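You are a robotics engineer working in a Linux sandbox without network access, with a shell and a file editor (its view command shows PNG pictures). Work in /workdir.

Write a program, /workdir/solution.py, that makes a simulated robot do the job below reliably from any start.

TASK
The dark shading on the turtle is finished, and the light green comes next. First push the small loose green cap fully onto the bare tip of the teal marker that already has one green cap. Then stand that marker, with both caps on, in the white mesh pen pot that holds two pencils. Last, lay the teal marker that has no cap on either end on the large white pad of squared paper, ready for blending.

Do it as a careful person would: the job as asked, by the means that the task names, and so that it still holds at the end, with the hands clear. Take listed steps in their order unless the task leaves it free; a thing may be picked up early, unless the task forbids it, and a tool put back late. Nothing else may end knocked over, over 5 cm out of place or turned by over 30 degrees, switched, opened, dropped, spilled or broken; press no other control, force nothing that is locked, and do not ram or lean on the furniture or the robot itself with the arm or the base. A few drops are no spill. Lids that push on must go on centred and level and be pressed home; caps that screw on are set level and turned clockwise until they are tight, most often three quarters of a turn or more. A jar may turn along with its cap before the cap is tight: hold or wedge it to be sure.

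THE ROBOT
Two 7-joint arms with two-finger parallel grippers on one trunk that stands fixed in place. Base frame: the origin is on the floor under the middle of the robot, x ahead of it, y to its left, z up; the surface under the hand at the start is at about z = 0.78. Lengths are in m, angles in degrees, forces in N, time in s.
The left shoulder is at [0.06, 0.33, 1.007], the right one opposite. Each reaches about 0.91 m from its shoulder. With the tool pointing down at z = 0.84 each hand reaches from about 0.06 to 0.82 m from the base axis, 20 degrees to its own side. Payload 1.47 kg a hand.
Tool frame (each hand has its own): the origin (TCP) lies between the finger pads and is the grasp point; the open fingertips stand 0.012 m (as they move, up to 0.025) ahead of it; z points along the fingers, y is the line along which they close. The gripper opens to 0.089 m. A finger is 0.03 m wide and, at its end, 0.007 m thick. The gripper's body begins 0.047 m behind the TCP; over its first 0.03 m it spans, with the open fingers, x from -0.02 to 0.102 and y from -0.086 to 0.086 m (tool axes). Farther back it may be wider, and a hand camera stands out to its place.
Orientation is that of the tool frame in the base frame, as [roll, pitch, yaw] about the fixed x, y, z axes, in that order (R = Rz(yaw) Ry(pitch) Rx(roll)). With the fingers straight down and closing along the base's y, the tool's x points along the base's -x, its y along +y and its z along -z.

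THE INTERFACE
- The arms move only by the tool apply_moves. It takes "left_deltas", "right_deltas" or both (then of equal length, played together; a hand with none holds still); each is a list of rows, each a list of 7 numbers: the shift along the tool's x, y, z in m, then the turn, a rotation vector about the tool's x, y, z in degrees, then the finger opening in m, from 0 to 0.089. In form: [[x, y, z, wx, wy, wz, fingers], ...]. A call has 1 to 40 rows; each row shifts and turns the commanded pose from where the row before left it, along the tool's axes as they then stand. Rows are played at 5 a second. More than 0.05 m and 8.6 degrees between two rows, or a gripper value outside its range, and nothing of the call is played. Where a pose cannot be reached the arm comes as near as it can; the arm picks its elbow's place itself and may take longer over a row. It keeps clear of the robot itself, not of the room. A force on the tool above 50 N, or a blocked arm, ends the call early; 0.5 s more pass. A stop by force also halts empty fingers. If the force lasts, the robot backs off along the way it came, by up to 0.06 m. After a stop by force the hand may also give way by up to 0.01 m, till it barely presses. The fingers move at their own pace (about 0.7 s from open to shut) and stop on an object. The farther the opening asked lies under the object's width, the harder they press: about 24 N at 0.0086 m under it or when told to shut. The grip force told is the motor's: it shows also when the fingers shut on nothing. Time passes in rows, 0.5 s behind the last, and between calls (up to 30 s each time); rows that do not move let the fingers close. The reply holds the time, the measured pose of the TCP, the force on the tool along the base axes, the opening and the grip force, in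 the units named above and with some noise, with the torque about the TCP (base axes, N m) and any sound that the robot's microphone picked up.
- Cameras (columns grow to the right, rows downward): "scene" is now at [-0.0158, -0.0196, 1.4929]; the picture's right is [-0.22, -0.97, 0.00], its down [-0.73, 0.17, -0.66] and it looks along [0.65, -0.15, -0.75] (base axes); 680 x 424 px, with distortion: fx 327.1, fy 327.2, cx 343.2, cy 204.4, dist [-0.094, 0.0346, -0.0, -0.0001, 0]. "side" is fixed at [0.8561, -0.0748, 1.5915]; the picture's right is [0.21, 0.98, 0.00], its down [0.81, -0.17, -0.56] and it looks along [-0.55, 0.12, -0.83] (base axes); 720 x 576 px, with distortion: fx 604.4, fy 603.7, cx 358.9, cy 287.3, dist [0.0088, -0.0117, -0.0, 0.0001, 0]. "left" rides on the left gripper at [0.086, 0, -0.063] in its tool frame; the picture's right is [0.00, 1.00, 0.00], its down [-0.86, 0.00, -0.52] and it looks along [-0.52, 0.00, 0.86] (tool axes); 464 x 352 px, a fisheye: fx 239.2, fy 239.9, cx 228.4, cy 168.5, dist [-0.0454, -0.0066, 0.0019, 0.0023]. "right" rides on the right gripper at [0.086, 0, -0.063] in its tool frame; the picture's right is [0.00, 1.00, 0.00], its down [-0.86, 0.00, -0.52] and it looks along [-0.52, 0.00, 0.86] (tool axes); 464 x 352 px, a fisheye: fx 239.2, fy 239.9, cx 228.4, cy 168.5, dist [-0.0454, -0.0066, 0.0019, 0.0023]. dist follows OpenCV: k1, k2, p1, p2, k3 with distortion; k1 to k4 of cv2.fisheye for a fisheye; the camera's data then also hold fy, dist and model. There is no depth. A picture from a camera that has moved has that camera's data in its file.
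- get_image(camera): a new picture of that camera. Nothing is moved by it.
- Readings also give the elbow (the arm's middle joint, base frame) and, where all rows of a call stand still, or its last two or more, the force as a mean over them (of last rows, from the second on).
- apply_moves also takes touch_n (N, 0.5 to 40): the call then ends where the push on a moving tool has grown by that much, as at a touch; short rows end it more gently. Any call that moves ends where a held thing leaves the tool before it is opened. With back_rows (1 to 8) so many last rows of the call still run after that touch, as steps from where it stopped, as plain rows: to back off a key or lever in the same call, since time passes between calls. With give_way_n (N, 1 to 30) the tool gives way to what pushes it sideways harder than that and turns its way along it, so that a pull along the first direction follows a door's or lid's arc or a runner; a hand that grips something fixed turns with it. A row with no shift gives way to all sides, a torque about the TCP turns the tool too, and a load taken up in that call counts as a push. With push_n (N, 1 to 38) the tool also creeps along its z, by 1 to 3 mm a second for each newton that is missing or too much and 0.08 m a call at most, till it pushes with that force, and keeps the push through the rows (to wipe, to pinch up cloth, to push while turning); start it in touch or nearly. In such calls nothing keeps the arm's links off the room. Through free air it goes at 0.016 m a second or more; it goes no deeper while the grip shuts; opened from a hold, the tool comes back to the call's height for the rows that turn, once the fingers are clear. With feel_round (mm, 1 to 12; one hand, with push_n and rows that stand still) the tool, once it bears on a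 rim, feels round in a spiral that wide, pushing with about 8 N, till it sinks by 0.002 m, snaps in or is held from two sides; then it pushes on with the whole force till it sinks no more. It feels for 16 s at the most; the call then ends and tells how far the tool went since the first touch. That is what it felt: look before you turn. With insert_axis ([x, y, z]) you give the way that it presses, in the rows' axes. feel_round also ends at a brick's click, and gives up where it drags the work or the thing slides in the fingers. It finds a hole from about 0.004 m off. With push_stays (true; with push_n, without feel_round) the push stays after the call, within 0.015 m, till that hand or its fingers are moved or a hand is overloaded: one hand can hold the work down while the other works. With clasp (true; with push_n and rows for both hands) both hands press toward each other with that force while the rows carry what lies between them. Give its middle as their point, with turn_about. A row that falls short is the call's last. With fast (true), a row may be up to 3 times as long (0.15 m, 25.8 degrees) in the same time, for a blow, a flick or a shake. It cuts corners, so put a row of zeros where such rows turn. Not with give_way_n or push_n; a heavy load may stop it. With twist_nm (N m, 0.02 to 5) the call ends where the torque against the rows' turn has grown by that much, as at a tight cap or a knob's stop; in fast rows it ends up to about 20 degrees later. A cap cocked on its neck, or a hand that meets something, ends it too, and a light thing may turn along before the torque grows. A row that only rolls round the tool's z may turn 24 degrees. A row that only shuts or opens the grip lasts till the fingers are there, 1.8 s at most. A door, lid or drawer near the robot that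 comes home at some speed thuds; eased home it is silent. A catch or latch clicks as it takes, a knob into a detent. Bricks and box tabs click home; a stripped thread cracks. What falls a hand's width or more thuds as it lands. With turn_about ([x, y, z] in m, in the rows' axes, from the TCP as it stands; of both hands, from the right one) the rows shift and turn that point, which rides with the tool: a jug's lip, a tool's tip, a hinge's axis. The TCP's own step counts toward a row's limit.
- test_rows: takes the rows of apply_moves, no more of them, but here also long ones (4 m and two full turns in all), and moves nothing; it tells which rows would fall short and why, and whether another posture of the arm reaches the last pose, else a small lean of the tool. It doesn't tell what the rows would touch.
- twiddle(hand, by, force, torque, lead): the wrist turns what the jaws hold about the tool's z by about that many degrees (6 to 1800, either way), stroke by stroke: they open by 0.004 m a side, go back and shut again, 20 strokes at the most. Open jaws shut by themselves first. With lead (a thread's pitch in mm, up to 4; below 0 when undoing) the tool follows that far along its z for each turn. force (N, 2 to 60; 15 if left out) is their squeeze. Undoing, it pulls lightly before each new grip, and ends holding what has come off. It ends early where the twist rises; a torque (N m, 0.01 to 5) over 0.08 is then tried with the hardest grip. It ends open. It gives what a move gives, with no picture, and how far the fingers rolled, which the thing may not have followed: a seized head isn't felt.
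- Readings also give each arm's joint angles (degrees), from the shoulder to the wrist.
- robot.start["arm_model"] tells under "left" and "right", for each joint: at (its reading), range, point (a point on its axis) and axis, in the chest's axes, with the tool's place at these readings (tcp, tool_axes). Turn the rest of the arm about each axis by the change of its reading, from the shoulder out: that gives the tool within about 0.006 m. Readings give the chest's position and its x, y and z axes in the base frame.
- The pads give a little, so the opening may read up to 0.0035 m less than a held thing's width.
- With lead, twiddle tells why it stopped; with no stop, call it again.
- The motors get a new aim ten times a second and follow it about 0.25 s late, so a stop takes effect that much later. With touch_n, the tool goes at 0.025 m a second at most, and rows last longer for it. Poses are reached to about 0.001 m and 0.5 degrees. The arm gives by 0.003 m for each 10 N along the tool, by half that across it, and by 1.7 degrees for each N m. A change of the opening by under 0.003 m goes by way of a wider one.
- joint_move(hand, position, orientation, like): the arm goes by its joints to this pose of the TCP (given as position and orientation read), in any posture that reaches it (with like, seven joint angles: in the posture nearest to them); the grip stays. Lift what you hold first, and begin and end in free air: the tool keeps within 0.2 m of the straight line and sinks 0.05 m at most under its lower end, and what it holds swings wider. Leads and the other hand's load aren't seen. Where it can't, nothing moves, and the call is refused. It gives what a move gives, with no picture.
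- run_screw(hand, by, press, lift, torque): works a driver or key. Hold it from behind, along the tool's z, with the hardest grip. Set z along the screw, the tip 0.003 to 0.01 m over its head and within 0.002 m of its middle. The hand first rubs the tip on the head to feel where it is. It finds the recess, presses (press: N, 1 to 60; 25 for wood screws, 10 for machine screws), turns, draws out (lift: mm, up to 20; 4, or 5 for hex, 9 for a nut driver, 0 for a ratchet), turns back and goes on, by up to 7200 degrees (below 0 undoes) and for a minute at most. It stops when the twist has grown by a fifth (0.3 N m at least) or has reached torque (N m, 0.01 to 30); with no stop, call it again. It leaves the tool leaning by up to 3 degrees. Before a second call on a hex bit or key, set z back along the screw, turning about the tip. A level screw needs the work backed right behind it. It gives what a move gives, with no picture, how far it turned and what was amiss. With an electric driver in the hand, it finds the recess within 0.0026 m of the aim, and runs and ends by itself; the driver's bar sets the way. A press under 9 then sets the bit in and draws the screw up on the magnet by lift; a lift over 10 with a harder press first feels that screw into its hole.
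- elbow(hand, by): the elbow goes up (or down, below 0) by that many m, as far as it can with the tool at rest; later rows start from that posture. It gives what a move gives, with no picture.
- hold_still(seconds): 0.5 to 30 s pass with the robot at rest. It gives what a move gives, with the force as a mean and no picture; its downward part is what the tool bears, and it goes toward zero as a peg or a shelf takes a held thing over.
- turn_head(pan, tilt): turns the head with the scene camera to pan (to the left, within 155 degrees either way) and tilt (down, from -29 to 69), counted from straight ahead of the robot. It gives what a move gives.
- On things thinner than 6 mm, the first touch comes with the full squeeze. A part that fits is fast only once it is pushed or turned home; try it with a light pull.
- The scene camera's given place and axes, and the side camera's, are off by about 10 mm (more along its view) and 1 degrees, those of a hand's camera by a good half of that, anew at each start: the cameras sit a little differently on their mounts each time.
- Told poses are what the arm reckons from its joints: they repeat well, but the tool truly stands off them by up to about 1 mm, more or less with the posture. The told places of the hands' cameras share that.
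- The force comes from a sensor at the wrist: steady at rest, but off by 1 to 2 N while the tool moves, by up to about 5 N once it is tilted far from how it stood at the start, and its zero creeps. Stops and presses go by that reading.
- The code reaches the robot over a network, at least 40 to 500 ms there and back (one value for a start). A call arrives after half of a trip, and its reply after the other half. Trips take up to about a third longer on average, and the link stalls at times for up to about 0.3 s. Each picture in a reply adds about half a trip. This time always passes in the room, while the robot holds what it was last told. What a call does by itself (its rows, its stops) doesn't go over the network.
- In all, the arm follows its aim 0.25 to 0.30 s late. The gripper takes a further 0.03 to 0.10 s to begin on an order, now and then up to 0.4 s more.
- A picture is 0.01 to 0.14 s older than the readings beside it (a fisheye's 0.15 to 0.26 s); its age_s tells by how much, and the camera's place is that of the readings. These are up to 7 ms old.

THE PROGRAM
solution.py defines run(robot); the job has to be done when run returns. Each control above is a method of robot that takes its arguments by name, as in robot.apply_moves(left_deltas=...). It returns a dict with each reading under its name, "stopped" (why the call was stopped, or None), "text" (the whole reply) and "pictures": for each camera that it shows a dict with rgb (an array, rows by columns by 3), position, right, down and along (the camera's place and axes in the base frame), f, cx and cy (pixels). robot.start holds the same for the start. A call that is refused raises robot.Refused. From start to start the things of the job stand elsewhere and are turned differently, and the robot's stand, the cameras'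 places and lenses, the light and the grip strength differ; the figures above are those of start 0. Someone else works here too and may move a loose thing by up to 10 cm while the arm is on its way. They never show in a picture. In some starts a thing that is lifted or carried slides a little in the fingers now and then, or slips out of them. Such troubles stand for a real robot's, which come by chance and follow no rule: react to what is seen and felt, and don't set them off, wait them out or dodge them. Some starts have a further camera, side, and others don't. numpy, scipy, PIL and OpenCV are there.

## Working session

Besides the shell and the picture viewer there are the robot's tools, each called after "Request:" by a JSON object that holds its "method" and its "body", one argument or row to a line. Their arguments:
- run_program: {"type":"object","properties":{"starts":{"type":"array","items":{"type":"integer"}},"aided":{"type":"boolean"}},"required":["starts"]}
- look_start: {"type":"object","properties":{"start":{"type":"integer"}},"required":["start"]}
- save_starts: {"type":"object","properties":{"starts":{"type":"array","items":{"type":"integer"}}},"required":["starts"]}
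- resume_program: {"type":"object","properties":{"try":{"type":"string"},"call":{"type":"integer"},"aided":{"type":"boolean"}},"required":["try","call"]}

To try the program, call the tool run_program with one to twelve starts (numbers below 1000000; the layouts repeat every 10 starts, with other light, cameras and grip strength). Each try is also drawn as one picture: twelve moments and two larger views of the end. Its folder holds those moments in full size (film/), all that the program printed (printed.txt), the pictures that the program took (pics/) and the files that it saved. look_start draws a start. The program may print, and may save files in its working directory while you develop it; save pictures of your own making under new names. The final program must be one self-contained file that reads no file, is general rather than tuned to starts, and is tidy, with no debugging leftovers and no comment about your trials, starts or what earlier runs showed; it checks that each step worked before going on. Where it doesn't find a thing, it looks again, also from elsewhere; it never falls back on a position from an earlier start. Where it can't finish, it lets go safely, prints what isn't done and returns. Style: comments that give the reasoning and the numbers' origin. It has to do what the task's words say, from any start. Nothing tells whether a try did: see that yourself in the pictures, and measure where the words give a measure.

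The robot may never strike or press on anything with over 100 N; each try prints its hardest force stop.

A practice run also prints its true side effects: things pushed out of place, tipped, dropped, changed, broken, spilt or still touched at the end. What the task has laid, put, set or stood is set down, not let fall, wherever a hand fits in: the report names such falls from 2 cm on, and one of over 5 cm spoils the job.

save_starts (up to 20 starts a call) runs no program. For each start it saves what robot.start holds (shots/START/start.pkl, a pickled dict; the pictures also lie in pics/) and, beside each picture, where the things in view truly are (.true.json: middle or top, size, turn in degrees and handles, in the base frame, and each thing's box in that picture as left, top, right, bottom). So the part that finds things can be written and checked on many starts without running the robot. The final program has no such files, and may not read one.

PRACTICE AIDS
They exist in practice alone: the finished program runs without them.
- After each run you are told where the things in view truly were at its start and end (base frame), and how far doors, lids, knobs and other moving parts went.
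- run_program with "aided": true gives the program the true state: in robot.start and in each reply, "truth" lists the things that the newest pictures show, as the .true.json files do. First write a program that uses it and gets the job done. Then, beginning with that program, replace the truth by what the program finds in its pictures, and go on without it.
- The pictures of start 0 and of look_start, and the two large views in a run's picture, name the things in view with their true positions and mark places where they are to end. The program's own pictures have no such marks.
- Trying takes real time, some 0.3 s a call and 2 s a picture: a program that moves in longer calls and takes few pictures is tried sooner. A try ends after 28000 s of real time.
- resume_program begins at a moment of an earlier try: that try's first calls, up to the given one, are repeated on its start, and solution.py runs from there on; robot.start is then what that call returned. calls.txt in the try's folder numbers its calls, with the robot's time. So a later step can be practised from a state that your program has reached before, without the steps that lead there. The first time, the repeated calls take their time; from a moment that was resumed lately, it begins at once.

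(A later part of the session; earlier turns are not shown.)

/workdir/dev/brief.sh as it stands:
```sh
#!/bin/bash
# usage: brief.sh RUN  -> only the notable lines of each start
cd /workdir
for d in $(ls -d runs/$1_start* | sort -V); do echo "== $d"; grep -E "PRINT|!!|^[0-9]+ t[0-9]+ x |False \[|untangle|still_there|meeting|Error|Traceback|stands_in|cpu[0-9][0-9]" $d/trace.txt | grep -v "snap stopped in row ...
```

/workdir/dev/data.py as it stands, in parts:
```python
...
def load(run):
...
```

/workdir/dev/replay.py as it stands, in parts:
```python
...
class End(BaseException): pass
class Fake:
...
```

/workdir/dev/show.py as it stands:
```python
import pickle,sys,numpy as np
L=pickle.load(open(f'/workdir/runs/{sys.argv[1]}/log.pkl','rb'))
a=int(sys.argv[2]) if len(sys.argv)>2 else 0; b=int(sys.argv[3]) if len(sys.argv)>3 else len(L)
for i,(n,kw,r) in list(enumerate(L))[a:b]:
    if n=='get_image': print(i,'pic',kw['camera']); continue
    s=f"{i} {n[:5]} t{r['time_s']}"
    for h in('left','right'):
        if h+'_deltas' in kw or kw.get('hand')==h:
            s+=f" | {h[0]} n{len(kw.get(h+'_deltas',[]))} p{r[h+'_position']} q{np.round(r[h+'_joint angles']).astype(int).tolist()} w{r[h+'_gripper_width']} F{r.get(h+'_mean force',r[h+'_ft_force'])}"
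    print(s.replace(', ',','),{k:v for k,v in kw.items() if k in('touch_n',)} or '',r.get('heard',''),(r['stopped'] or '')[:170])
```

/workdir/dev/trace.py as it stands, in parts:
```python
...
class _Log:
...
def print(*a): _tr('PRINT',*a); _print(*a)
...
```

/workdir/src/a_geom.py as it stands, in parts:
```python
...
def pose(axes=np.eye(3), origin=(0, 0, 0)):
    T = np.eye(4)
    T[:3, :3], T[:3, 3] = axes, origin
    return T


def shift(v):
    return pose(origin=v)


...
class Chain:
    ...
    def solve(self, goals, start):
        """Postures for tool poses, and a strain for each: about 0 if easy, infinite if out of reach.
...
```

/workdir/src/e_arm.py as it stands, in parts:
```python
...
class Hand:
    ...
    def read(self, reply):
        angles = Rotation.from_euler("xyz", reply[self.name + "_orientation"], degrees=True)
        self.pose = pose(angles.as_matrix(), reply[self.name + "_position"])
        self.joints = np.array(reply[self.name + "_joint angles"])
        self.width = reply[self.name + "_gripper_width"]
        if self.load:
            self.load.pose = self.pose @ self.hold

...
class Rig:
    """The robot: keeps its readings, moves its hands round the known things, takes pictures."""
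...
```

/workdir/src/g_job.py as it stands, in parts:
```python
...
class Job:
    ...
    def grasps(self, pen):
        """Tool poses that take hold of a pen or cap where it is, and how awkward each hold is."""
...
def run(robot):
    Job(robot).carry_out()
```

Request:
{"method": "run_program", "body": {
  "starts": [23,30,31,32,35,37,46],
  "aided": true
}}

```text
start 23: the program ran to its end; ended at 277 s after 129 calls; force stops 0; side effects: none; picture: runs/017_start23/film.png
truly, at the start (base frame, m): dark green marker middle [0.672, 0.278, 0.786], turned -126.0 degrees; pen pot top [0.467, -0.246, 0.784], turned -1.0 degrees; light green marker middle [0.41, 0.215, 0.786], turned 0.0 degrees; grid paper pad middle [0.604, 0.0, 0.782], turned -3.0 degrees; pencil middle [0.484, -0.241, 0.857], turned -2.0 degrees; pencil middle [0.483, -0.252, 0.857], turned -1.0 degrees; spray button middle [0.58, 0.675, 0.892], slid to -0.0 (shut 0.0, open 0.006); pen pot middle [0.467, -0.246, 0.829], turned -1.0 degrees; dark green brush tip cap middle [0.47, 0.02, 0.797], turned -90.0 degrees; stamp cleaner spray middle [0.58, 0.675, 0.83], turned -90.0 degrees; stamp scrubber middle [0.575, 0.54, 0.786], turned -88.0 degrees; turtle card strip middle [0.571, -0.004, 0.784], its own corners [[0.502, -0.09, 0.784], [0.676, 0.026, 0.784], [0.639, 0.082, 0.784], [0.466, -0.035, 0.784]], 100% lying open; white card panel middle [0.598, -0.195, 0.78], its own corners [[0.53, -0.15, 0.78], [0.533, -0.245, 0.78], [0.666, -0.24, 0.78], [0.663, -0.145, 0.78]], 100% lying open; gift box lid middle [0.575, 0.84, 0.816], turned -84.0 degrees; gift box middle [0.575, 0.84, 0.8], turned -84.0 degrees; green card strip middle [0.59, -0.31, 0.78], its own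 corners [[0.538, -0.275, 0.78], [0.533, -0.335, 0.78], [0.642, -0.345, 0.78], [0.647, -0.285, 0.78]], 100% lying open
truly, at the end (base frame, m): dark green marker middle [0.467, -0.224, 0.878], turned -90.0 degrees; pen pot top [0.467, -0.246, 0.784], turned -1.0 degrees; light green marker middle [0.637, -0.026, 0.79], turned -53.0 degrees; grid paper pad middle [0.604, 0.0, 0.782], turned -3.0 degrees; spray button middle [0.58, 0.675, 0.892], slid to -0.0 (shut 0.0, open 0.006); stamp cleaner spray middle [0.58, 0.675, 0.83], turned -90.0 degrees; stamp scrubber middle [0.575, 0.54, 0.786], turned -88.0 degrees; dotted embossing plate middle [0.575, -0.475, 0.783], turned -88.0 degrees; dark green brush tip cap middle [0.467, -0.224, 0.925], turned -179.0 degrees; pencil middle [0.483, -0.252, 0.857], turned -1.0 degrees; pencil middle [0.484, -0.241, 0.857], turned -2.0 degrees; pen pot middle [0.467, -0.246, 0.829], turned -1.0 degrees; gift box lid middle [0.575, 0.84, 0.816], turned -84.0 degrees
truly, parts that move: spray button slides from 0 (shut) to 6 (open) mm: -0 at the start, -0 to -0 on the way, -0 at the end; square punch ram slides from 0 (shut) to 8 (open) mm: -0 at the start, -0 to -0 on the way, -0 at the end; square punch lever turns from 0 (shut) to 20 (open) degrees: -0 at the start, -0 to -0 on the way, -0 at the end; turtle stamp case lid turns from 0 (shut) to 178 (open) degrees: -0 at the start, -0 to -0 on the way, -0 at the end
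While capping the marker: the loose cap slipped out of the fingers.
While capping the marker: the loose cap slipped out of the fingers.
The job is done.

start 30: the program ran to its end; ended at 244 s after 109 calls; force stops 0; side effects: none; picture: runs/017_start30/film.png
truly, at the start (base frame, m): dark green marker middle [0.622, 0.178, 0.786], turned -126.0 degrees; pen pot top [0.315, -0.197, 0.784], turned -129.0 degrees; light green marker middle [0.36, 0.115, 0.786], turned 0.0 degrees; grid paper pad middle [0.543, -0.082, 0.782], turned 90.0 degrees; pencil middle [0.308, -0.213, 0.857], turned -129.0 degrees; pencil middle [0.3, -0.207, 0.857], turned -129.0 degrees; pen pot middle [0.315, -0.197, 0.829], turned -129.0 degrees; dark green brush tip cap middle [0.42, -0.08, 0.797], turned -90.0 degrees; white card panel middle [0.548, -0.295, 0.78], its own corners [[0.48, -0.25, 0.78], [0.483, -0.345, 0.78], [0.616, -0.34, 0.78], [0.613, -0.245, 0.78]], 100% lying open; turtle card strip middle [0.549, -0.115, 0.784], its own corners [[0.638, -0.178, 0.784], [0.512, -0.012, 0.784], [0.459, -0.051, 0.784], [0.585, -0.218, 0.784]], 100% lying open; dark green fine tip cap middle [0.559, 0.222, 0.787], turned 54.0 degrees; green card strip middle [0.54, -0.41, 0.78], its own corners [[0.488, -0.375, 0.78], [0.483, -0.435, 0.78], [0.592, -0.445, 0.78], [0.597, -0.385, 0.78]], 100% lying open; square punch ram middle [0.728, -0.3, 0.814], slid to -0.0 (shut 0.0, open 0.008); square punch lever middle [0.754, -0.3, 0.833], turned to -0.0 degrees (shut 0.0, open 20.0)
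truly, at the end (base frame, m): dark green marker middle [0.331, -0.211, 0.878], turned -129.0 degrees; pen pot top [0.315, -0.197, 0.784], turned -129.0 degrees; light green marker middle [0.56, -0.046, 0.79], turned 40.0 degrees; grid paper pad middle [0.543, -0.082, 0.782], turned 90.0 degrees; spray button middle [0.53, 0.575, 0.892], slid to -0.0 (shut 0.0, open 0.006); stamp cleaner spray middle [0.53, 0.575, 0.83], turned -90.0 degrees; dotted embossing plate middle [0.525, -0.575, 0.783], turned -88.0 degrees; gift box lid middle [0.525, 0.74, 0.816], turned -84.0 degrees; stamp scrubber middle [0.525, 0.44, 0.786], turned -88.0 degrees; gift box middle [0.525, 0.74, 0.8], turned -84.0 degrees; dark green brush tip cap middle [0.331, -0.211, 0.925], turned 140.0 degrees; green card strip middle [0.54, -0.41, 0.78], its own corners [[0.488, -0.375, 0.78], [0.483, -0.435, 0.78], [0.592, -0.445, 0.78], [0.597, -0.385, 0.78]], 100% lying open; pencil middle [0.308, -0.213, 0.857], turned -130.0 degrees; pencil middle [0.301, -0.207, 0.857], turned -129.0 degrees; star stamp middle [0.645, 0.505, 0.789], turned -70.0 degrees; pen pot middle [0.315, -0.197, 0.829], turned -129.0 degrees
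truly, parts that move: square punch ram slides from 0 (shut) to 8 (open) mm: -0 at the start, -0 to -0 on the way, -0 at the end; square punch lever turns from 0 (shut) to 20 (open) degrees: -0 at the start, -0 to -0 on the way, -0 at the end; spray button slides from 0 (shut) to 6 (open) mm: -0 at the start, -0 to -0 on the way, -0 at the end; turtle stamp case lid turns from 0 (shut) to 178 (open) degrees: -0 at the start, -0 to -0 on the way, -0 at the end
While capping the marker: the marker with the green cap slipped out of the fingers.
The job is done.

start 31: the program ran to its end; ended at 726 s after 266 calls; force stops 0; side effects: none; picture: runs/017_start31/film.png
truly, at the start (base frame, m): dark green marker middle [0.671, 0.228, 0.786], turned -126.0 degrees; pen pot top [0.402, -0.113, 0.784], turned -4.0 degrees; light green marker middle [0.41, 0.165, 0.786], turned 0.0 degrees; grid paper pad middle [0.612, -0.093, 0.782], turned -88.0 degrees; pencil middle [0.418, -0.119, 0.857], turned -3.0 degrees; pencil middle [0.419, -0.109, 0.857], turned -4.0 degrees; pen pot middle [0.402, -0.113, 0.829], turned -4.0 degrees; dark green brush tip cap middle [0.47, -0.03, 0.797], turned -90.0 degrees; dark green fine tip cap middle [0.609, 0.272, 0.787], turned 54.0 degrees; white card panel middle [0.598, -0.245, 0.78], its own corners [[0.53, -0.2, 0.78], [0.533, -0.295, 0.78], [0.666, -0.29, 0.78], [0.663, -0.195, 0.78]], 100% lying open; turtle card strip middle [0.605, -0.06, 0.784], its own corners [[0.513, -0.001, 0.784], [0.646, -0.162, 0.784], [0.697, -0.12, 0.784], [0.564, 0.041, 0.784]], 100% lying open; stamp scrubber middle [0.575, 0.49, 0.786], turned -88.0 degrees; thanks stamp middle [0.695, 0.385, 0.789], turned -82.0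 degrees; green card strip middle [0.59, -0.36, 0.78], its own corners [[0.538, -0.325, 0.78], [0.533, -0.385, 0.78], [0.642, -0.395, 0.78], [0.647, -0.335, 0.78]], 100% lying open
truly, at the end (base frame, m): dark green marker middle [0.32, 0.081, 0.786], turned -180.0 degrees; pen pot top [0.402, -0.113, 0.784], turned -4.0 degrees; light green marker middle [0.41, 0.165, 0.786], turned 0.0 degrees; grid paper pad middle [0.612, -0.093, 0.782], turned -88.0 degrees; dark green brush tip cap middle [0.301, -0.395, 0.787], turned 82.0 degrees; spray button middle [0.58, 0.625, 0.892], slid to -0.0 (shut 0.0, open 0.006); stamp cleaner spray middle [0.58, 0.625, 0.83], turned -90.0 degrees; dotted embossing plate middle [0.575, -0.525, 0.783], turned -88.0 degrees; stamp scrubber middle [0.575, 0.49, 0.786], turned -88.0 degrees; gift box lid middle [0.575, 0.79, 0.816], turned -84.0 degrees; gift box middle [0.575, 0.79, 0.8], turned -84.0 degrees
truly, parts that move: spray button slides from 0 (shut) to 6 (open) mm: -0 at the start, -0 to -0 on the way, -0 at the end; square punch ram slides from 0 (shut) to 8 (open) mm: -0 at the start, -0 to -0 on the way, -0 at the end; square punch lever turns from 0 (shut) to 20 (open) degrees: -0 at the start, -0 to -0 on the way, -0 at the end; turtle stamp case lid turns from 0 (shut) to 178 (open) degrees: -0 at the start, -0 to -0 on the way, -0 at the end
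While capping the marker: the marker with the green cap slipped out of the fingers.
While capping the marker: the loose cap slipped out of the fingers.
While capping the marker: the loose cap slipped out of the fingers.
While capping the marker: the left hand didn't get where it should.
While capping the marker: the left hand didn't get where it should.
While capping the marker: the left hand didn't get where it should.
While capping the marker: the left hand didn't get where it should.
While capping the marker: the left hand didn't get where it should.
While capping the marker: the left hand didn't get where it should.
While capping the marker: the left hand didn't get where it should.
While capping the marker: the left hand didn't get where it should.
While capping the marker: the left hand didn't get where it should.
Not done: capping the marker, standing it in the pot, laying the other marker on the pad.

start 32: the program ran to its end; ended at 312 s after 123 calls; force stops 0; side effects: none; picture: runs/017_start32/film.png
truly, at the start (base frame, m): dark green marker middle [0.722, 0.228, 0.786], turned -126.0 degrees; pen pot top [0.379, -0.388, 0.784], turned -137.0 degrees; light green marker middle [0.46, 0.165, 0.786], turned 0.0 degrees; grid paper pad middle [0.666, -0.161, 0.782], turned 108.0 degrees; pencil middle [0.363, -0.396, 0.857], turned -136.0 degrees; pencil middle [0.37, -0.403, 0.857], turned -137.0 degrees; pen pot middle [0.379, -0.388, 0.829], turned -137.0 degrees; spray button middle [0.63, 0.625, 0.892], slid to -0.0 (shut 0.0, open 0.006); dark green brush tip cap middle [0.52, -0.03, 0.797], turned -90.0 degrees; stamp cleaner spray middle [0.63, 0.625, 0.83], turned -90.0 degrees; white card panel middle [0.648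, -0.245, 0.78], its own corners [[0.58, -0.2, 0.78], [0.583, -0.295, 0.78], [0.716, -0.29, 0.78], [0.713, -0.195, 0.78]], 100% lying open; green card strip middle [0.64, -0.36, 0.78], its own corners [[0.588, -0.325, 0.78], [0.583, -0.385, 0.78], [0.692, -0.395, 0.78], [0.697, -0.335, 0.78]], 100% lying open; stamp scrubber middle [0.625, 0.49, 0.786], turned -88.0 degrees; turtle card strip middle [0.682, -0.19, 0.784], its own corners [[0.787, -0.222, 0.784], [0.615, -0.104, 0.784], [0.577, -0.158, 0.784], [0.749, -0.277, 0.784]], 100% lying open; gift box lid middle [0.625, 0.79, 0.816], turned -84.0 degrees; gift box middle [0.625, 0.79, 0.8], turned -84.0 degrees
truly, at the end (base frame, m): dark green marker middle [0.365, -0.372, 0.878], turned 131.0 degrees; pen pot top [0.379, -0.388, 0.784], turned -137.0 degrees; light green marker middle [0.705, -0.141, 0.79], turned -126.0 degrees; grid paper pad middle [0.666, -0.161, 0.782], turned 108.0 degrees; dark green brush tip cap middle [0.365, -0.372, 0.925], turned 42.0 degrees; pencil middle [0.37, -0.403, 0.857], turned -137.0 degrees; pencil middle [0.363, -0.396, 0.857], turned -136.0 degrees; pen pot middle [0.379, -0.388, 0.829], turned -137.0 degrees; dark green fine tip cap middle [0.365, -0.372, 0.801], turned -49.0 degrees; spray button middle [0.63, 0.625, 0.892], slid to -0.0 (shut 0.0, open 0.006); stamp cleaner spray middle [0.63, 0.625, 0.83], turned -90.0 degrees; dotted embossing plate middle [0.625, -0.525, 0.783], turned -88.0 degrees; stamp scrubber middle [0.625, 0.49, 0.786], turned -88.0 degrees; gift box lid middle [0.625, 0.79, 0.816], turned -84.0 degrees
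truly, parts that move: spray button slides from 0 (shut) to 6 (open) mm: -0 at the start, -0 to -0 on the way, -0 at the end; square punch ram slides from 0 (shut) to 8 (open) mm: -0 at the start, -0 to -0 on the way, -0 at the end; square punch lever turns from 0 (shut) to 20 (open) degrees: -0 at the start, -0 to -0 on the way, -0 at the end; turtle stamp case lid turns from 0 (shut) to 178 (open) degrees: -0 at the start, -0 to -0 on the way, -0 at the end
While capping the marker: the loose cap slipped out of the fingers.
The job is done.

start 35: the program ran to its end; ended at 307 s after 125 calls; force stops 0; side effects: none; picture: runs/017_start35/film.png
truly, at the start (base frame, m): dark green marker middle [0.622, 0.228, 0.786], turned -126.0 degrees; pen pot top [0.352, -0.26, 0.784], turned 77.0 degrees; light green marker middle [0.36, 0.165, 0.786], turned 0.0 degrees; grid paper pad middle [0.55, -0.101, 0.782], turned 180.0 degrees; pencil middle [0.361, -0.245, 0.857], turned 77.0 degrees; pencil middle [0.351, -0.243, 0.857], turned 76.0 degrees; pen pot middle [0.352, -0.26, 0.829], turned 77.0 degrees; white card panel middle [0.548, -0.245, 0.78], its own corners [[0.48, -0.2, 0.78], [0.483, -0.295, 0.78], [0.616, -0.29, 0.78], [0.613, -0.195, 0.78]], 100% lying open; dark green brush tip cap middle [0.42, -0.03, 0.797], turned -90.0 degrees; green card strip middle [0.54, -0.36, 0.78], its own corners [[0.488, -0.325, 0.78], [0.483, -0.385, 0.78], [0.592, -0.395, 0.78], [0.597, -0.335, 0.78]], 100% lying open; turtle card strip middle [0.583, -0.095, 0.784], its own corners [[0.647, -0.006, 0.784], [0.479, -0.131, 0.784], [0.519, -0.184, 0.784], [0.686, -0.059, 0.784]], 100% lying open; dark green fine tip cap middle [0.559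, 0.272, 0.787], turned 54.0 degrees; square punch lever middle [0.754, -0.25, 0.833], turned to -0.0 degrees (shut 0.0, open 20.0); dotted embossing plate middle [0.525, -0.525, 0.783], turned -88.0 degrees; square punch middle [0.755, -0.25, 0.803], turned -90.0 degrees
truly, at the end (base frame, m): dark green marker middle [0.378, -0.265, 0.878], turned 78.0 degrees; pen pot top [0.352, -0.26, 0.784], turned 77.0 degrees; light green marker middle [0.568, -0.041, 0.79], turned -81.0 degrees; grid paper pad middle [0.549, -0.1, 0.782], turned -180.0 degrees; spray button middle [0.53, 0.625, 0.892], slid to -0.0 (shut 0.0, open 0.006); stamp cleaner spray middle [0.53, 0.625, 0.83], turned -90.0 degrees; dark green brush tip cap middle [0.378, -0.265, 0.925], turned 78.0 degrees; dotted embossing plate middle [0.525, -0.525, 0.783], turned -88.0 degrees; stamp scrubber middle [0.525, 0.49, 0.786], turned -88.0 degrees; gift box lid middle [0.525, 0.79, 0.816], turned -84.0 degrees; pencil middle [0.361, -0.245, 0.857], turned 77.0 degrees; pencil middle [0.351, -0.243, 0.857], turned 76.0 degrees; pen pot middle [0.352, -0.26, 0.829], turned 77.0 degrees; gift box middle [0.525, 0.79, 0.8], turned -84.0 degrees; dark green fine tip cap middle [0.378, -0.265, 0.801], turned -102.0 degrees; green card strip middle [0.54, -0.36, 0.78], its own corners [[0.488, -0.325, 0.78], [0.483, -0.385, 0.78], [0.592, -0.395, 0.78], [0.597, -0.335, 0.78]], 100% lying open
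truly, parts that move: square punch lever turns from 0 (shut) to 20 (open) degrees: -0 at the start, -0 to -0 on the way, -0 at the end; spray button slides from 0 (shut) to 6 (open) mm: -0 at the start, -0 to -0 on the way, -0 at the end; square punch ram slides from 0 (shut) to 8 (open) mm: -0 at the start, -0 to -0 on the way, -0 at the end; turtle stamp case lid turns from 0 (shut) to 178 (open) degrees: -0 at the start, -0 to -0 on the way, -0 at the end; heat tool switch slides from 0 (shut) to 10 (open) mm: 0 at the start, 0 to 0 on the way, 0 at the end
While standing it in the pot: the marker with the green cap slipped out of the fingers.
The job is done.

start 37: the program ran to its end; ended at 285 s after 115 calls; force stops 0; side effects: none; picture: runs/017_start37/film.png
truly, at the start (base frame, m): dark green marker middle [0.622, 0.178, 0.786], turned -126.0 degrees; pen pot top [0.367, -0.356, 0.784], turned -31.0 degrees; light green marker middle [0.36, 0.115, 0.786], turned 0.0 degrees; grid paper pad middle [0.553, -0.065, 0.782], turned 76.0 degrees; pencil middle [0.384, -0.36, 0.857], turned -31.0 degrees; pencil middle [0.378, -0.369, 0.857], turned -31.0 degrees; pen pot middle [0.367, -0.356, 0.829], turned -31.0 degrees; white card panel middle [0.548, -0.295, 0.78], its own corners [[0.48, -0.25, 0.78], [0.483, -0.345, 0.78], [0.616, -0.34, 0.78], [0.613, -0.245, 0.78]], 100% lying open; dark green brush tip cap middle [0.42, -0.08, 0.797], turned -90.0 degrees; turtle card strip middle [0.551, -0.098, 0.784], its own corners [[0.622, -0.181, 0.784], [0.54, 0.011, 0.784], [0.479, -0.015, 0.784], [0.562, -0.207, 0.784]], 100% lying open; green card strip middle [0.54, -0.41, 0.78], its own corners [[0.488, -0.375, 0.78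], [0.483, -0.435, 0.78], [0.592, -0.445, 0.78], [0.597, -0.385, 0.78]], 100% lying open; square punch lever middle [0.754, -0.3, 0.833], turned to -0.0 degrees (shut 0.0, open 20.0); dark green fine tip cap middle [0.559, 0.222, 0.787], turned 54.0 degrees; square punch middle [0.755, -0.3, 0.803], turned -90.0 degrees; dotted embossing plate middle [0.525, -0.575, 0.783], turned -88.0 degrees; turtle stamp case lid middle [0.789, -0.079, 0.794], turned to -0.0 degrees (shut 0.0, open 178.0)
truly, at the end (base frame, m): dark green marker middle [0.38, -0.335, 0.878], turned -123.0 degrees; pen pot top [0.367, -0.356, 0.784], turned -31.0 degrees; light green marker middle [0.584, -0.039, 0.79], turned 22.0 degrees; grid paper pad middle [0.553, -0.065, 0.782], turned 76.0 degrees; spray button middle [0.53, 0.575, 0.892], slid to -0.0 (shut 0.0, open 0.006); dark green brush tip cap middle [0.38, -0.335, 0.925], turned -123.0 degrees; pencil middle [0.378, -0.369, 0.857], turned -31.0 degrees; pencil middle [0.384, -0.36, 0.857], turned -31.0 degrees; stamp cleaner spray middle [0.53, 0.575, 0.83], turned -90.0 degrees; pen pot middle [0.367, -0.356, 0.829], turned -31.0 degrees; dotted embossing plate middle [0.525, -0.575, 0.783], turned -88.0 degrees; dark green fine tip cap middle [0.379, -0.335, 0.801], turned 57.0 degrees; gift box lid middle [0.525, 0.74, 0.816], turned -84.0 degrees; stamp scrubber middle [0.525, 0.44, 0.786], turned -88.0 degrees; gift box middle [0.525, 0.74, 0.8], turned -84.0 degrees; green card strip middle [0.54, -0.41, 0.78], its own corners [[0.488, -0.375, 0.78], [0.483, -0.435, 0.78], [0.592, -0.445, 0.78], [0.597, -0.385, 0.78]], 100% lying open
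truly, parts that move: square punch lever turns from 0 (shut) to 20 (open) degrees: -0 at the start, -0 to -0 on the way, -0 at the end; turtle stamp case lid turns from 0 (shut) to 178 (open) degrees: -0 at the start, -0 to -0 on the way, -0 at the end; spray button slides from 0 (shut) to 6 (open) mm: -0 at the start, -0 to -0 on the way, -0 at the end; square punch ram slides from 0 (shut) to 8 (open) mm: -0 at the start, -0 to -0 on the way, -0 at the end
While laying the other marker on the pad: the marker without caps slipped out of the fingers.
The job is done.

start 46: the program ran to its end; ended at 337 s after 136 calls; force stops 0; side effects: none; picture: runs/017_start46/film.png
truly, at the start (base frame, m): dark green marker middle [0.672, 0.228, 0.786], turned -126.0 degrees; pen pot top [0.438, -0.35, 0.784], turned 109.0 degrees; light green marker middle [0.41, 0.165, 0.786], turned 0.0 degrees; grid paper pad middle [0.647, -0.05, 0.782], turned -2.0 degrees; pencil middle [0.437, -0.333, 0.857], turned 110.0 degrees; pencil middle [0.427, -0.336, 0.857], turned 109.0 degrees; dark green brush tip cap middle [0.47, -0.03, 0.797], turned -90.0 degrees; pen pot middle [0.438, -0.35, 0.829], turned 109.0 degrees; white card panel middle [0.598, -0.245, 0.78], its own corners [[0.53, -0.2, 0.78], [0.533, -0.295, 0.78], [0.666, -0.29, 0.78], [0.663, -0.195, 0.78]], 100% lying open; turtle card strip middle [0.614, -0.055, 0.784], its own corners [[0.547, -0.142, 0.784], [0.719, -0.022, 0.784], [0.681, 0.032, 0.784], [0.509, -0.087, 0.784]], 100% lying open; dark green fine tip cap middle [0.609, 0.272, 0.787], turned 54.0 degrees; green card strip middle [0.59, -0.36, 0.78], its own corners [[0.538, -0.325, 0.78], [0.533, -0.385, 0.78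], [0.642, -0.395, 0.78], [0.647, -0.335, 0.78]], 100% lying open; square punch lever middle [0.804, -0.25, 0.833], turned to -0.0 degrees (shut 0.0, open 20.0); thanks stamp middle [0.695, 0.385, 0.789], turned -82.0 degrees; stamp scrubber middle [0.575, 0.49, 0.786], turned -88.0 degrees; square punch middle [0.805, -0.25, 0.803], turned -90.0 degrees
truly, at the end (base frame, m): dark green marker middle [0.418, -0.356, 0.878], turned -162.0 degrees; pen pot top [0.438, -0.35, 0.784], turned 109.0 degrees; light green marker middle [0.637, -0.099, 0.79], turned -57.0 degrees; grid paper pad middle [0.647, -0.05, 0.782], turned -2.0 degrees; dark green brush tip cap middle [0.418, -0.356, 0.925], turned -162.0 degrees; spray button middle [0.58, 0.625, 0.892], slid to -0.0 (shut 0.0, open 0.006); pencil middle [0.427, -0.336, 0.857], turned 109.0 degrees; pencil middle [0.437, -0.333, 0.857], turned 110.0 degrees; pen pot middle [0.438, -0.35, 0.829], turned 109.0 degrees; dark green fine tip cap middle [0.418, -0.356, 0.801], turned 18.0 degrees; stamp cleaner spray middle [0.58, 0.625, 0.83], turned -90.0 degrees; dotted embossing plate middle [0.575, -0.525, 0.783], turned -88.0 degrees; stamp scrubber middle [0.575, 0.49, 0.786], turned -88.0 degrees; gift box lid middle [0.575, 0.79, 0.816], turned -84.0 degrees; gift box middle [0.575, 0.79, 0.8], turned -84.0 degrees
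truly, parts that move: square punch lever turns from 0 (shut) to 20 (open) degrees: -0 at the start, -0 to -0 on the way, -0 at the end; spray button slides from 0 (shut) to 6 (open) mm: -0 at the start, -0 to -0 on the way, -0 at the end; square punch ram slides from 0 (shut) to 8 (open) mm: -0 at the start, -0 to -0 on the way, -0 at the end; turtle stamp case lid turns from 0 (shut) to 178 (open) degrees: -0 at the start, -0 to -0 on the way, -0 at the end
While capping the marker: the fingers missed the loose cap.
While laying the other marker on the pad: the marker without caps slipped out of the fingers.
While laying the other marker on the pad: the left hand can't get the marker without caps to the pad as it holds it.
The job is done.
```

```bash
cd /workdir && cut -c1-190 runs/017_start31/trace.txt | sed -n 14,135p
```

```text
26 t59 PRINT FAULT shift M [4.0,24.0,0.0]
29 t70 sight M True [(0.89,0.0),(0.31,0.0)] [657.0,239.0,786.0] err[0.5,0.7,-0.2] 1deg  
31 t74 sight M True [(0.92,0.44),(0.92,0.44)] [657.0,240.0,786.0] err[-0.0,1.1,-0.2] 1deg  
33 t81 feel left 3 False left 0.7  [-0.6, 0.1, 0.0]
35 t84 fingers left 0 0.0137
38 t90 sight C True [(0.68,0.46),(0.68,0.45)] [471.0,-31.0,797.0] err[1.0,-0.9,-0.3] 0deg  
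40 t97 feel right 3 False left 0.4  [-0.2, 0.1, 0.3]
42 t100 fingers right 0 0.0137
43 t102 meeting left ('[500.0,20.0,890.0]', [0.48, -0.84, 0.26]) cpu0.6
45 t110 PRINT FAULT drop M [508.0,64.0,877.0]
47 t114 PRINT While capping the marker: the marker with the green cap slipped out of the fingers.
49 t116 sight M True [(0.83,0.0),(0.29,0.0)] [485.0,103.0,786.0] err[1.2,0.8,-0.2] 0deg  
50 t122 withdraw right
52 t124 sight M True [(0.93,0.41),(0.32,0.1)] [484.0,103.0,786.0] err[0.4,1.4,-0.2] 0deg  
54 t132 feel left 3 False left 1.1  [-0.5, -0.1, 0.4]
56 t135 fingers left 0 0.0137
57 t137 meeting left ('[500.0,180.0,890.0]', [0.48, -0.84, 0.26]) cpu0.6
58 t141 withdraw left
59 t144 !! thud, thud stopped in row 11 (right hand): the held thing left the tool; the commanded pose is now th 
59 t144 PRINT While capping the marker: the loose cap slipped out of the fingers.
61 t147 sight C True [(1.21,0.0),(1.21,0.0)] [322.0,-325.0,786.0] err[-0.5,-1.5,-0.7] 24deg unclear 
63 t151 sight C True [(1.22,0.6),(0.67,0.43)] [322.0,-326.0,786.0] err[-0.5,-2.4,-0.7] 24deg unclear 
66 t159 sight C True [(1.2,0.58),(0.89,0.41)] [325.0,-326.0,786.0] err[1.9,-2.3,-0.7] 24deg unclear 
70 t172 sight C True [(1.21,0.58),(0.32,0.09)] [323.0,-325.0,786.0] err[0.0,-0.9,-0.7] 24deg  
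70 t172 sight pot False [(0.19,0.33)] TRUE [402.0,-113.0,780.0]   
72 t180 feel right 3 False left 0.9  [-0.2, 0.3, -0.2]
74 t183 fingers right 0 0.0133
75 t185 meeting left ('[420.0,20.0,930.0]', [0.0, -0.87, 0.5]) cpu0.6
76 t188 !!  stopped in row 11 (right hand): the held thing left the tool; the commanded pose is now th 
76 t188 PRINT While capping the marker: the loose cap slipped out of the fingers.
78 t191 sight C False [(0.4,0.0),(0.38,0.0)] TRUE [318.0,-397.0,787.0]   
79 t193 withdraw left
80 t198 withdraw right
81 t198 clue C [(0.86, -0.0), (0.72, 0.0)] ['[403.0,394.0]', '[396.0,388.0]'] true [301.0,-395.0]
83 t202 sight C False [] TRUE [318.0,-397.0,787.0]   
86 t210 sight C False [] TRUE [318.0,-397.0,787.0]   
88 t215 sight C True [(1.18,0.0),(1.18,0.0)] [300.0,-396.0,786.0] err[-0.6,-1.3,-0.7] 11deg unclear 
90 t224 sight C True [(1.16,0.58),(1.17,0.57)] [302.0,-395.0,786.0] err[0.6,-0.0,-0.7] 10deg unclear 
94 t240 sight C True [(0.66,0.58),(0.65,0.58)] [302.0,-398.0,786.0] err[1.3,-2.8,-0.7] 10deg unclear 
95 t240 hold  M slid[-1.1,0.3,1.4] -0.5d err[1.3,1.3,-1.1] 1deg
97 t251 feel left 2.5 True left 12.5  [-0.8, 0.5, 1.2]
98 t253 fingers left 0.025 0.0254
100 t258 withdraw right
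101 t264 !!   out of reach, approached as far as the arm can: row 25 (row 25: the arm would meet the other arm; short by 0.017 m and 0.0 degrees)
101 t264 PRINT While capping the marker: the left hand didn't get where it should.
102 t266 !!   out of reach, approached as far as the arm can: row 5 (row 5: the arm would meet the other arm; short by 0.023 m and 4.0 degrees)
103 t272 withdraw left
103 t272 withdraw right
105 t275 withdraw left
105 t275 untangle left
107 t278 withdraw right
107 t278 untangle right
109 t283 sight M True [(0.71,-0.0),(0.25,0.0)] [321.0,98.0,786.0] err[1.4,0.2,-0.2] 1deg  
111 t289 sight M True [(0.92,0.33),(0.24,0.12)] [320.0,99.0,786.0] err[0.1,1.2,-0.2] 0deg  
113 t297 feel left 3 False left 0.9  [-0.1, 0.1, 0.2]
115 t299 fingers left 0 0.0137
117 t302 hold  M slid[-0.3,-0.4,0.4] 0.4d err[-0.1,1.7,-0.1] 0deg
119 t308 feel left 2.5 True left 12.3  [-0.1, 0.1, 0.9]
120 t310 fingers left 0.025 0.0254
121 t312 withdraw right
122 t318 !!   out of reach, approached as far as the arm can: row 24 (row 24: the arm would meet the other arm; short by 0.029 m and 0.0 degrees)
122 t318 PRINT While capping the marker: the left hand didn't get where it should.
125 t330 withdraw left
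125 t330 untangle left
127 t334 withdraw right
127 t334 untangle right
129 t338 sight M True [(0.73,0.0),(0.28,0.0)] [322.0,99.0,786.0] err[1.5,0.8,-0.2] 0deg  
131 t344 sight M True [(0.92,0.36),(0.3,0.12)] [320.0,99.0,786.0] err[0.5,0.7,-0.2] 1deg  
133 t352 feel left 3 False left 0.7  [-0.2, 0.0, 0.4]
135 t354 fingers left 0 0.0137
137 t356 hold  M slid[0.5,-0.2,-1.9] 2.0d err[-0.3,0.4,1.1] 3deg
139 t363 feel left 2.5 True left 11.2  [-0.3, -0.4, 0.4]
140 t365 fingers left 0.025 0.0254
141 t368 withdraw right
142 t373 !!   out of reach, approached as far as the arm can: row 23 (row 23: the arm would meet the other arm; short by 0.026 m and 0.0 degrees)
142 t373 PRINT While capping the marker: the left hand didn't get where it should.
145 t385 withdraw left
145 t385 untangle left
147 t388 withdraw right
147 t388 untangle right
149 t393 sight M True [(0.74,-0.0),(0.27,0.0)] [321.0,100.0,786.0] err[1.2,0.4,-0.2] 1deg  
151 t399 sight M True [(0.92,0.37),(0.26,0.12)] [320.0,101.0,786.0] err[0.2,1.0,-0.2] 0deg  
153 t406 feel left 3 False left 1.1  [-0.5, 0.1, 0.0]
155 t409 fingers left 0 0.0137
157 t411 hold  M slid[-0.7,-0.2,0.9] -0.2d err[0.7,2.1,-0.4] 0deg
159 t418 feel left 2.5 True left 7.3  [-0.6, 0.4, 0.4]
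160 t420 fingers left 0.025 0.0254
161 t422 withdraw right
162 t428 !!   out of reach, approached as far as the arm can: row 23 (row 23: the arm would meet the other arm; short by 0.004 m and 0.0 degrees)
162 t428 PRINT While capping the marker: the left hand didn't get where it should.
165 t440 withdraw left
165 t440 untangle left
167 t443 withdraw right
167 t443 untangle right
169 t448 sight M True [(0.83,0.0),(0.28,0.0)] [320.0,98.0,786.0] err[-0.4,0.3,-0.2] 0deg  
171 t452 sight M True [(0.93,0.41),(0.29,0.14)] [319.0,99.0,786.0] err[-0.5,1.1,-0.2] 0deg  
173 t460 feel left 3 False left 1.6  [-0.1, 0.0, 0.0]
175 t463 fingers left 0 0.0137
177 t465 hold  M slid[-0.4,-0.2,0.9] 3.3d err[0.2,1.4,0.1] 1deg
179 t472 feel left 2.5 True left 11.1  [-0.6, 0.1, 1.0]
180 t473 fingers left 0.025 0.0254
181 t476 withdraw right
182 t482 !!   out of reach, approached as far as the arm can: row 24 (row 24: the arm would meet the other arm; short by 0.029 m and 0.0 degrees)
182 t482 PRINT While capping the marker: the left hand didn't get where it should.
184 t492 withdraw left
184 t492 withdraw right
186 t495 withdraw left
186 t495 untangle left
188 t499 withdraw right
188 t499 untangle right
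190 t504 sight M True [(0.72,0.0),(0.26,0.0)] [321.0,100.0,786.0] err[0.9,0.9,-0.2] 1deg  
192 t510 sight M True [(0.91,0.36),(0.29,0.11)] [320.0,100.0,786.0] err[-0.0,1.5,-0.2] 0deg  
194 t518 feel left 3 False left 1.1  [0.0, -0.5, 0.1]
196 t520 fingers left 0 0.0137
198 t522 hold  M slid[0.0,-0.2,0.4] 0.1d err[0.2,0.7,-1.2] 0deg
200 t530 feel left 2.5 True left 7.5  [-0.1, -0.1, 0.6]
201 t531 fingers left 0.025 0.0254
202 t534 withdraw right
203 t540 !!   out of reach, approached as far as the arm can: row 24 (row 24: the arm would meet the other arm; short by 0.029 m and 0.0 degrees)
203 t540 PRINT While capping the marker: the left hand didn't get where it should.
206 t551 withdraw left
206 t551 untangle left
```

```bash
cd /workdir && dev/brief.sh 017 | grep -v "^[0-9]* t[0-9]* meeting" | awk '/start31/{s=1} /start32/{s=0} !s' | cut -c1-150
```

```text
== runs/017_start23
28 t59 PRINT FAULT shift M [16.0,65.0,0.0]
46 t93 PRINT FAULT drop C [484.0,54.0,864.0]
48 t97 PRINT While capping the marker: the loose cap slipped out of the fingers.
63 t133 !! thud  
63 t133 PRINT While capping the marker: the loose cap slipped out of the fingers.
98 t196 sight pot False [] TRUE [467.0,-246.0,780.0]   
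109 t227 stands_in True err[-2.4,-13.8,0.5] 16deg
== runs/017_start30
43 t99 PRINT FAULT drop M [504.0,-31.0,877.0]
45 t102 PRINT While capping the marker: the marker with the green cap slipped out of the fingers.
73 t157 PRINT FAULT shift pot [100.0,4.0,0.0]
88 t191 stands_in True err[-0.6,3.7,0.3] 2deg
== runs/017_start32
23 t55 sight C False [(0.73,0.0),(0.72,0.0)]    
47 t119 PRINT FAULT drop C [524.0,-118.0,891.0]
49 t122 PRINT While capping the marker: the loose cap slipped out of the fingers.
83 t199 sight pot False [] TRUE [379.0,-388.0,780.0]   
86 t207 sight pot False [(0.42,0.0)] TRUE [379.0,-388.0,780.0]   
101 t246 stands_in True err[3.4,-1.0,-0.8] 3deg
103 t251 PRINT FAULT shift B [4.0,29.0,0.0]
== runs/017_start35
33 t65 sight pot False [] TRUE [352.0,-260.0,780.0]   
56 t111 PRINT FAULT drop M2 [497.0,-72.0,1120.0]
57 t113 !! thud, thud  
58 t118 PRINT While standing it in the pot: the marker with the green cap slipped out of the fingers.
68 t149 stands_in False 
70 t151 sight M False [] TRUE [503.0,-27.0,789.0]   
85 t192 sight pot False [] TRUE [352.0,-260.0,780.0]   
102 t250 stands_in True err[0.3,-1.1,0.1] 1deg
104 t254 PRINT FAULT shift B [-6.0,-61.0,0.0]
116 t280 sight pot False []    
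== runs/017_start37
26 t60 PRINT FAULT shift M [37.0,57.0,0.0]
29 t70 sight M False [(0.34,0.0),(0.21,0.0)] TRUE [646.0,160.0,786.0]   
77 t174 stands_in True err[-4.0,-11.4,-3.5] 6deg
87 t202 PRINT FAULT drop B [534.0,-51.0,866.0]
89 t206 PRINT While laying the other marker on the pad: the marker without caps slipped out of the fingers.
== runs/017_start46
42 t100 PRINT While capping the marker: the fingers missed the loose cap.
78 t183 stands_in True err[0.3,1.0,-1.5] 2deg
87 t208 PRINT FAULT shift pad [-69.0,31.0,0.0]
88 t210 PRINT FAULT drop B [454.0,46.0,846.0]
90 t215 PRINT While laying the other marker on the pad: the marker without caps slipped out of the fingers.
92 t218 sight B False [(0.25,0.0),(0.24,0.0)] TRUE [483.0,68.0,786.0]   
114 t275 PRINT While laying the other marker on the pad: the left hand can't get the marker without caps to the pad as it holds it.
```

```bash
cd /workdir/dev && cat > t40.py <<'E'
import sys; sys.argv=['x','017']
exec(open('replay.py').read().split('look=S.Rig.look')[0])
L=pickle.load(open('/workdir/runs/017_start31/log.pkl','rb')); F=Fake(L); S._L=S._Log(F)
b0=S.Job.best_grasp
def bg(s,hand,pen,then=()):
    r=b0(s,hand,pen,then)
    if F.i>=94 and pen is s.cap:
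        poses,cost=s.grasps(pen); before=poses@S.shift(-S.EZ*0.07)
        print(F.i,hand.name,np.round(hand.joints),np.round(pen.pose[:3,2],2),r[1])
        for T in (poses,before):
            q,st=hand.chain.solve(T,hand.joints); print(np.round(q).astype(int).tolist(),np.round(st,1))
        print(hand.chain.limits.tolist())
        if hand.name=='left': raise End()
    return r
S.Job.best_grasp=bg
S._plan0=S._plan
try: S.run(F)
except End: pass
E
python3 t40.py; cd ..; python3 dev/show.py 017_start31 57 60 | cut -c1-250;  python3 dev/show.py 017_start31 74 77 | cut -c1-250
```

```text
94 right [   1.  -48.  -12.  151.   -9.   77. -125.] [-0.95  0.31 -0.  ] inf
[[-22, -41, 1, 202, -14, -17, 11], [-17, -52, 21, 191, 30, 21, -9], [-30, -34, 21, 177, 22, 32, -11], [-13, -51, -19, 191, -32, 22, -161]] [inf inf inf inf]
[[-17, -183, -22, 202, -15, 132, 11], [-23, -91, 20, 188, 23, 64, -8], [-33, -52, 21, 172, 20, 55, -12], [-4, -91, -20, 188, -26, 64, -161]] [inf inf 1.6 inf]
[[-175.0, 175.0], [-116.0, 118.0], [-175.0, 175.0], [-3.0, 181.0], [-115.0, 115.0], [0.0, 178.0], [-175.0, 175.0]]
94 left [   9.  -28.  -16.  138.   -8.   69. -152.] [-0.95  0.31 -0.  ] 2.572309151054411
[[104, 67, -44, 63, 11, 43, 63], [88, 68, -27, 45, 9, 59, 57], [77, 69, -10, 37, 6, 71, 53], [79, 66, -6, 45, -14, 60, -115]] [0.3 1.3 inf 1.3]
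[[110, 58, -46, 71, 7, 46, 65], [91, 59, -27, 50, 7, 63, 58], [78, 58, -11, 47, 6, 70, 53], [81, 57, -4, 50, -15, 64, -114]] [0.1 1.  inf 1.1]
[[-175.0, 175.0], [-116.0, 118.0], [-175.0, 175.0], [-3.0, 181.0], [-115.0, 115.0], [0.0, 178.0], [-175.0, 175.0]]
57 apply t137.0 | l n6 p[0.4911,0.0918,0.8521] q[19,13,11,121,-3,46,-26] w0.0137 F[-0.5,0.22,0.02]   
58 apply t141.4 | l n14 p[0.4202,0.4209,0.8693] q[-4,-10,-10,146,-3,45,18] w0.0133 F[-0.58,0.53,-0.27]   
59 apply t144.5 | r n27 p[0.4593,-0.264,1.0052] q[-4,-9,6,120,13,76,8] w0.0 F[1.0,1.2,0.7]  thud, thud stopped in row 11 (right hand): the held thing left the tool; the commanded pose is now the measured one
74 apply t182.6 | r n3 p[0.3181,-0.3172,0.8078] q[-13,-28,23,172,12,32,50] w0.0133 F[-0.14,0.23,-0.07]   
75 apply t184.8 | r n6 p[0.3159,-0.3151,0.8512] q[-11,-38,20,170,12,45,50] w0.0133 F[-0.45,0.34,0.12]   
76 apply t188.4 | r n24 p[0.3514,-0.2046,0.9054] q[0,-32,38,155,-10,50,30] w0.0 F[0.4,1.4,-0.2]   stopped in row 11 (right hand): the held thing left the tool; the commanded pose is now the measured one
```

```bash
cd /workdir && python3 - <<'E'
import pickle,glob,numpy as np
for d in sorted(glob.glob('runs/0*_start*')):
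    try: L=pickle.load(open(d+'/log.pkl','rb'))
    except Exception as e: continue
    for i,(n,kw,r) in enumerate(L):
        if 'left the tool' in (r.get('stopped') or ''):
            h='right' if 'right hand' in r['stopped'] else 'left'
            j=max(k for k in range(i) if 'time_s' in L[k][2])
            g=[k for k in range(i) if h+'_deltas' in L[k][1] and L[k][1][h+'_deltas'][-1][6]==0 and len(L[k][1][h+'_deltas'])==3 and not np.any(L[k][1][h+'_deltas'])]
            first=[k for k in g if L[max(m for m in range(k) if 'time_s' in L[m][2])][2][h+'_gripper_width']>0.02][-1]
            rows=np.array(kw[h+'_deltas']); row=int(r['stopped'].split('row ')[1].split()[0])
            print(d[5:],i,h,'row',row,'of',len(rows),'t_since_grip',round(r['time_s']-L[first][2]['time_s'],1),'grip',L[j][2][h+'_grasp_force'],'w',L[j][2][h+'_gripper_width'],'from',L[j][2][h+'_position'],'to',r[h+'_position'],'step',np.round(np.linalg.norm(rows[max(0,row-4):row,:3],axis=1)*1e3).tolist(),np.round(np.linalg.norm(rows[max(0,row-4):row,3:6],axis=1)).tolist(),r.get('heard',''))
E
ls runs | wc -l; grep -l "slipped" runs/*/printed.txt | wc -l; grep -c "" /dev/null; cut -c1-150 runs/017_start23/trace.txt | sed -n 19,42p
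```

```text
011_start6 36 right row 13 of 29 t_since_grip 6.8 grip 26.1 w 0.0137 from [0.47, -0.0298, 0.8646] to [0.4561, -0.1444, 1.0198] step [20.0, 20.0, 20.0, 20.0] [5.0, 4.0, 4.0, 4.0] thud, thud
011_start6 54 right row 22 of 22 t_since_grip 12.0 grip 25.8 w 0.0137 from [0.624, -0.2152, 0.85] to [0.4006, 0.093, 0.9063] step [19.0, 19.0, 0.0, 0.0] [5.0, 5.0, 0.0, 0.0] 
012_start10 169 left row 15 of 15 t_since_grip 6.6 grip 21.2 w 0.0132 from [0.4409, 0.095, 0.8657] to [0.5001, 0.1896, 0.9805] step [8.0, 8.0, 0.0, 0.0] [4.0, 4.0, 0.0, 0.0] thud, thud
015_start10 43 right row 19 of 27 t_since_grip 15.3 grip 21.9 w 0.0136 from [0.4842, -0.0722, 0.8892] to [0.5248, -0.0663, 0.9048] step [3.0, 3.0, 3.0, 3.0] [8.0, 8.0, 8.0, 8.0] 
015_start14 39 right row 6 of 6 t_since_grip 2.5 grip 27.8 w 0.0136 from [0.5198, -0.0298, 0.8209] to [0.5195, -0.03, 0.8649] step [13.0, 13.0, 0.0, 0.0] [0.0, 0.0, 0.0, 0.0] 
016_start10 55 right row 29 of 30 t_since_grip 8.9 grip 21.4 w 0.014 from [0.4229, -0.0799, 0.8647] to [0.4198, -0.0673, 0.9777] step [4.0, 4.0, 4.0, 0.0] [6.0, 6.0, 6.0, 0.0] thud
017_start31 59 right row 11 of 27 t_since_grip 44.5 grip 27.7 w 0.0137 from [0.4187, -0.4193, 0.8703] to [0.4593, -0.264, 1.0052] step [30.0, 30.0, 30.0, 30.0] [5.0, 5.0, 5.0, 5.0] thud, thud
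017_start31 76 right row 11 of 24 t_since_grip 5.8 grip 28.0 w 0.0133 from [0.3159, -0.3151, 0.8512] to [0.3514, -0.2046, 0.9054] step [14.0, 14.0, 14.0, 14.0] [7.0, 7.0, 7.0, 7.0] 
45
17
0
40 t80 sight C True [(0.88,0.45),(0.65,0.29)] [471.0,19.0,798.0] err[0.5,-0.6,0.5] 0deg  
42 t87 feel right 3 False left 1.3  [-0.2, -0.2, 0.3]
44 t89 fingers right 0 0.014
45 t91 meeting left ('[500.0,180.0,930.0]', [0.35, -0.61, 0.71]) cpu0.7
46 t93 PRINT FAULT drop C [484.0,54.0,864.0]
48 t97 PRINT While capping the marker: the loose cap slipped out of the fingers.
50 t100 sight C True [(1.22,0.0),(0.63,0.0)] [458.0,187.0,787.0] err[1.0,-0.3,0.1] 30deg unclear 
51 t104 withdraw left
53 t107 sight C True [(1.21,0.58),(0.56,0.2)] [459.0,186.0,787.0] err[1.9,-1.3,0.1] 31deg unclear 
55 t111 sight C True [(1.22,0.59),(0.63,0.14)] [457.0,187.0,787.0] err[0.5,-0.2,0.1] 31deg unclear 
57 t116 sight C True [(1.21,0.59),(0.33,0.21)] [458.0,187.0,787.0] err[0.7,-0.3,0.1] 30deg  
59 t122 feel right 3 False left 0.9  [-0.3, -0.2, 0.0]
61 t124 fingers right 0 0.0136
62 t126 meeting left ('[420.0,20.0,890.0]', [0.0, -1.0, 0.0]) cpu0.7
63 t133 !! thud  
63 t133 PRINT While capping the marker: the loose cap slipped out of the fingers.
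65 t136 sight C True [(1.12,0.0),(0.71,-0.0)] [300.0,14.0,787.0] err[-1.8,-0.8,0.1] 0deg unclear 
67 t138 sight C True [(1.19,0.51),(1.19,0.5)] [303.0,14.0,787.0] err[1.1,-1.2,0.1] 0deg unclear 
70 t142 sight C True [(1.21,0.53),(1.2,0.54)] [304.0,15.0,787.0] err[1.6,0.3,0.1] 0deg  
72 t147 sight C True [(1.17,0.55),(1.17,0.55)] [302.0,14.0,787.0] err[0.4,-0.7,0.1] 1deg  
74 t154 feel right 3 False left 0.7  [0.2, -0.6, -0.1]
76 t155 fingers right 0 0.014
77 t157 meeting left ('[420.0,20.0,890.0]', [0.0, -1.0, 0.0]) cpu0.6
83 t169 hold  M slid[-1.2,-0.6,0.7] 0.7d err[0.6,0.0,1.0] 1deg C slid[1.1,0.5,-0.3] -0.5d err[1.4,-0.6,0.3] 1deg | miss[1.2,1.8,60.3] 1.3d
```

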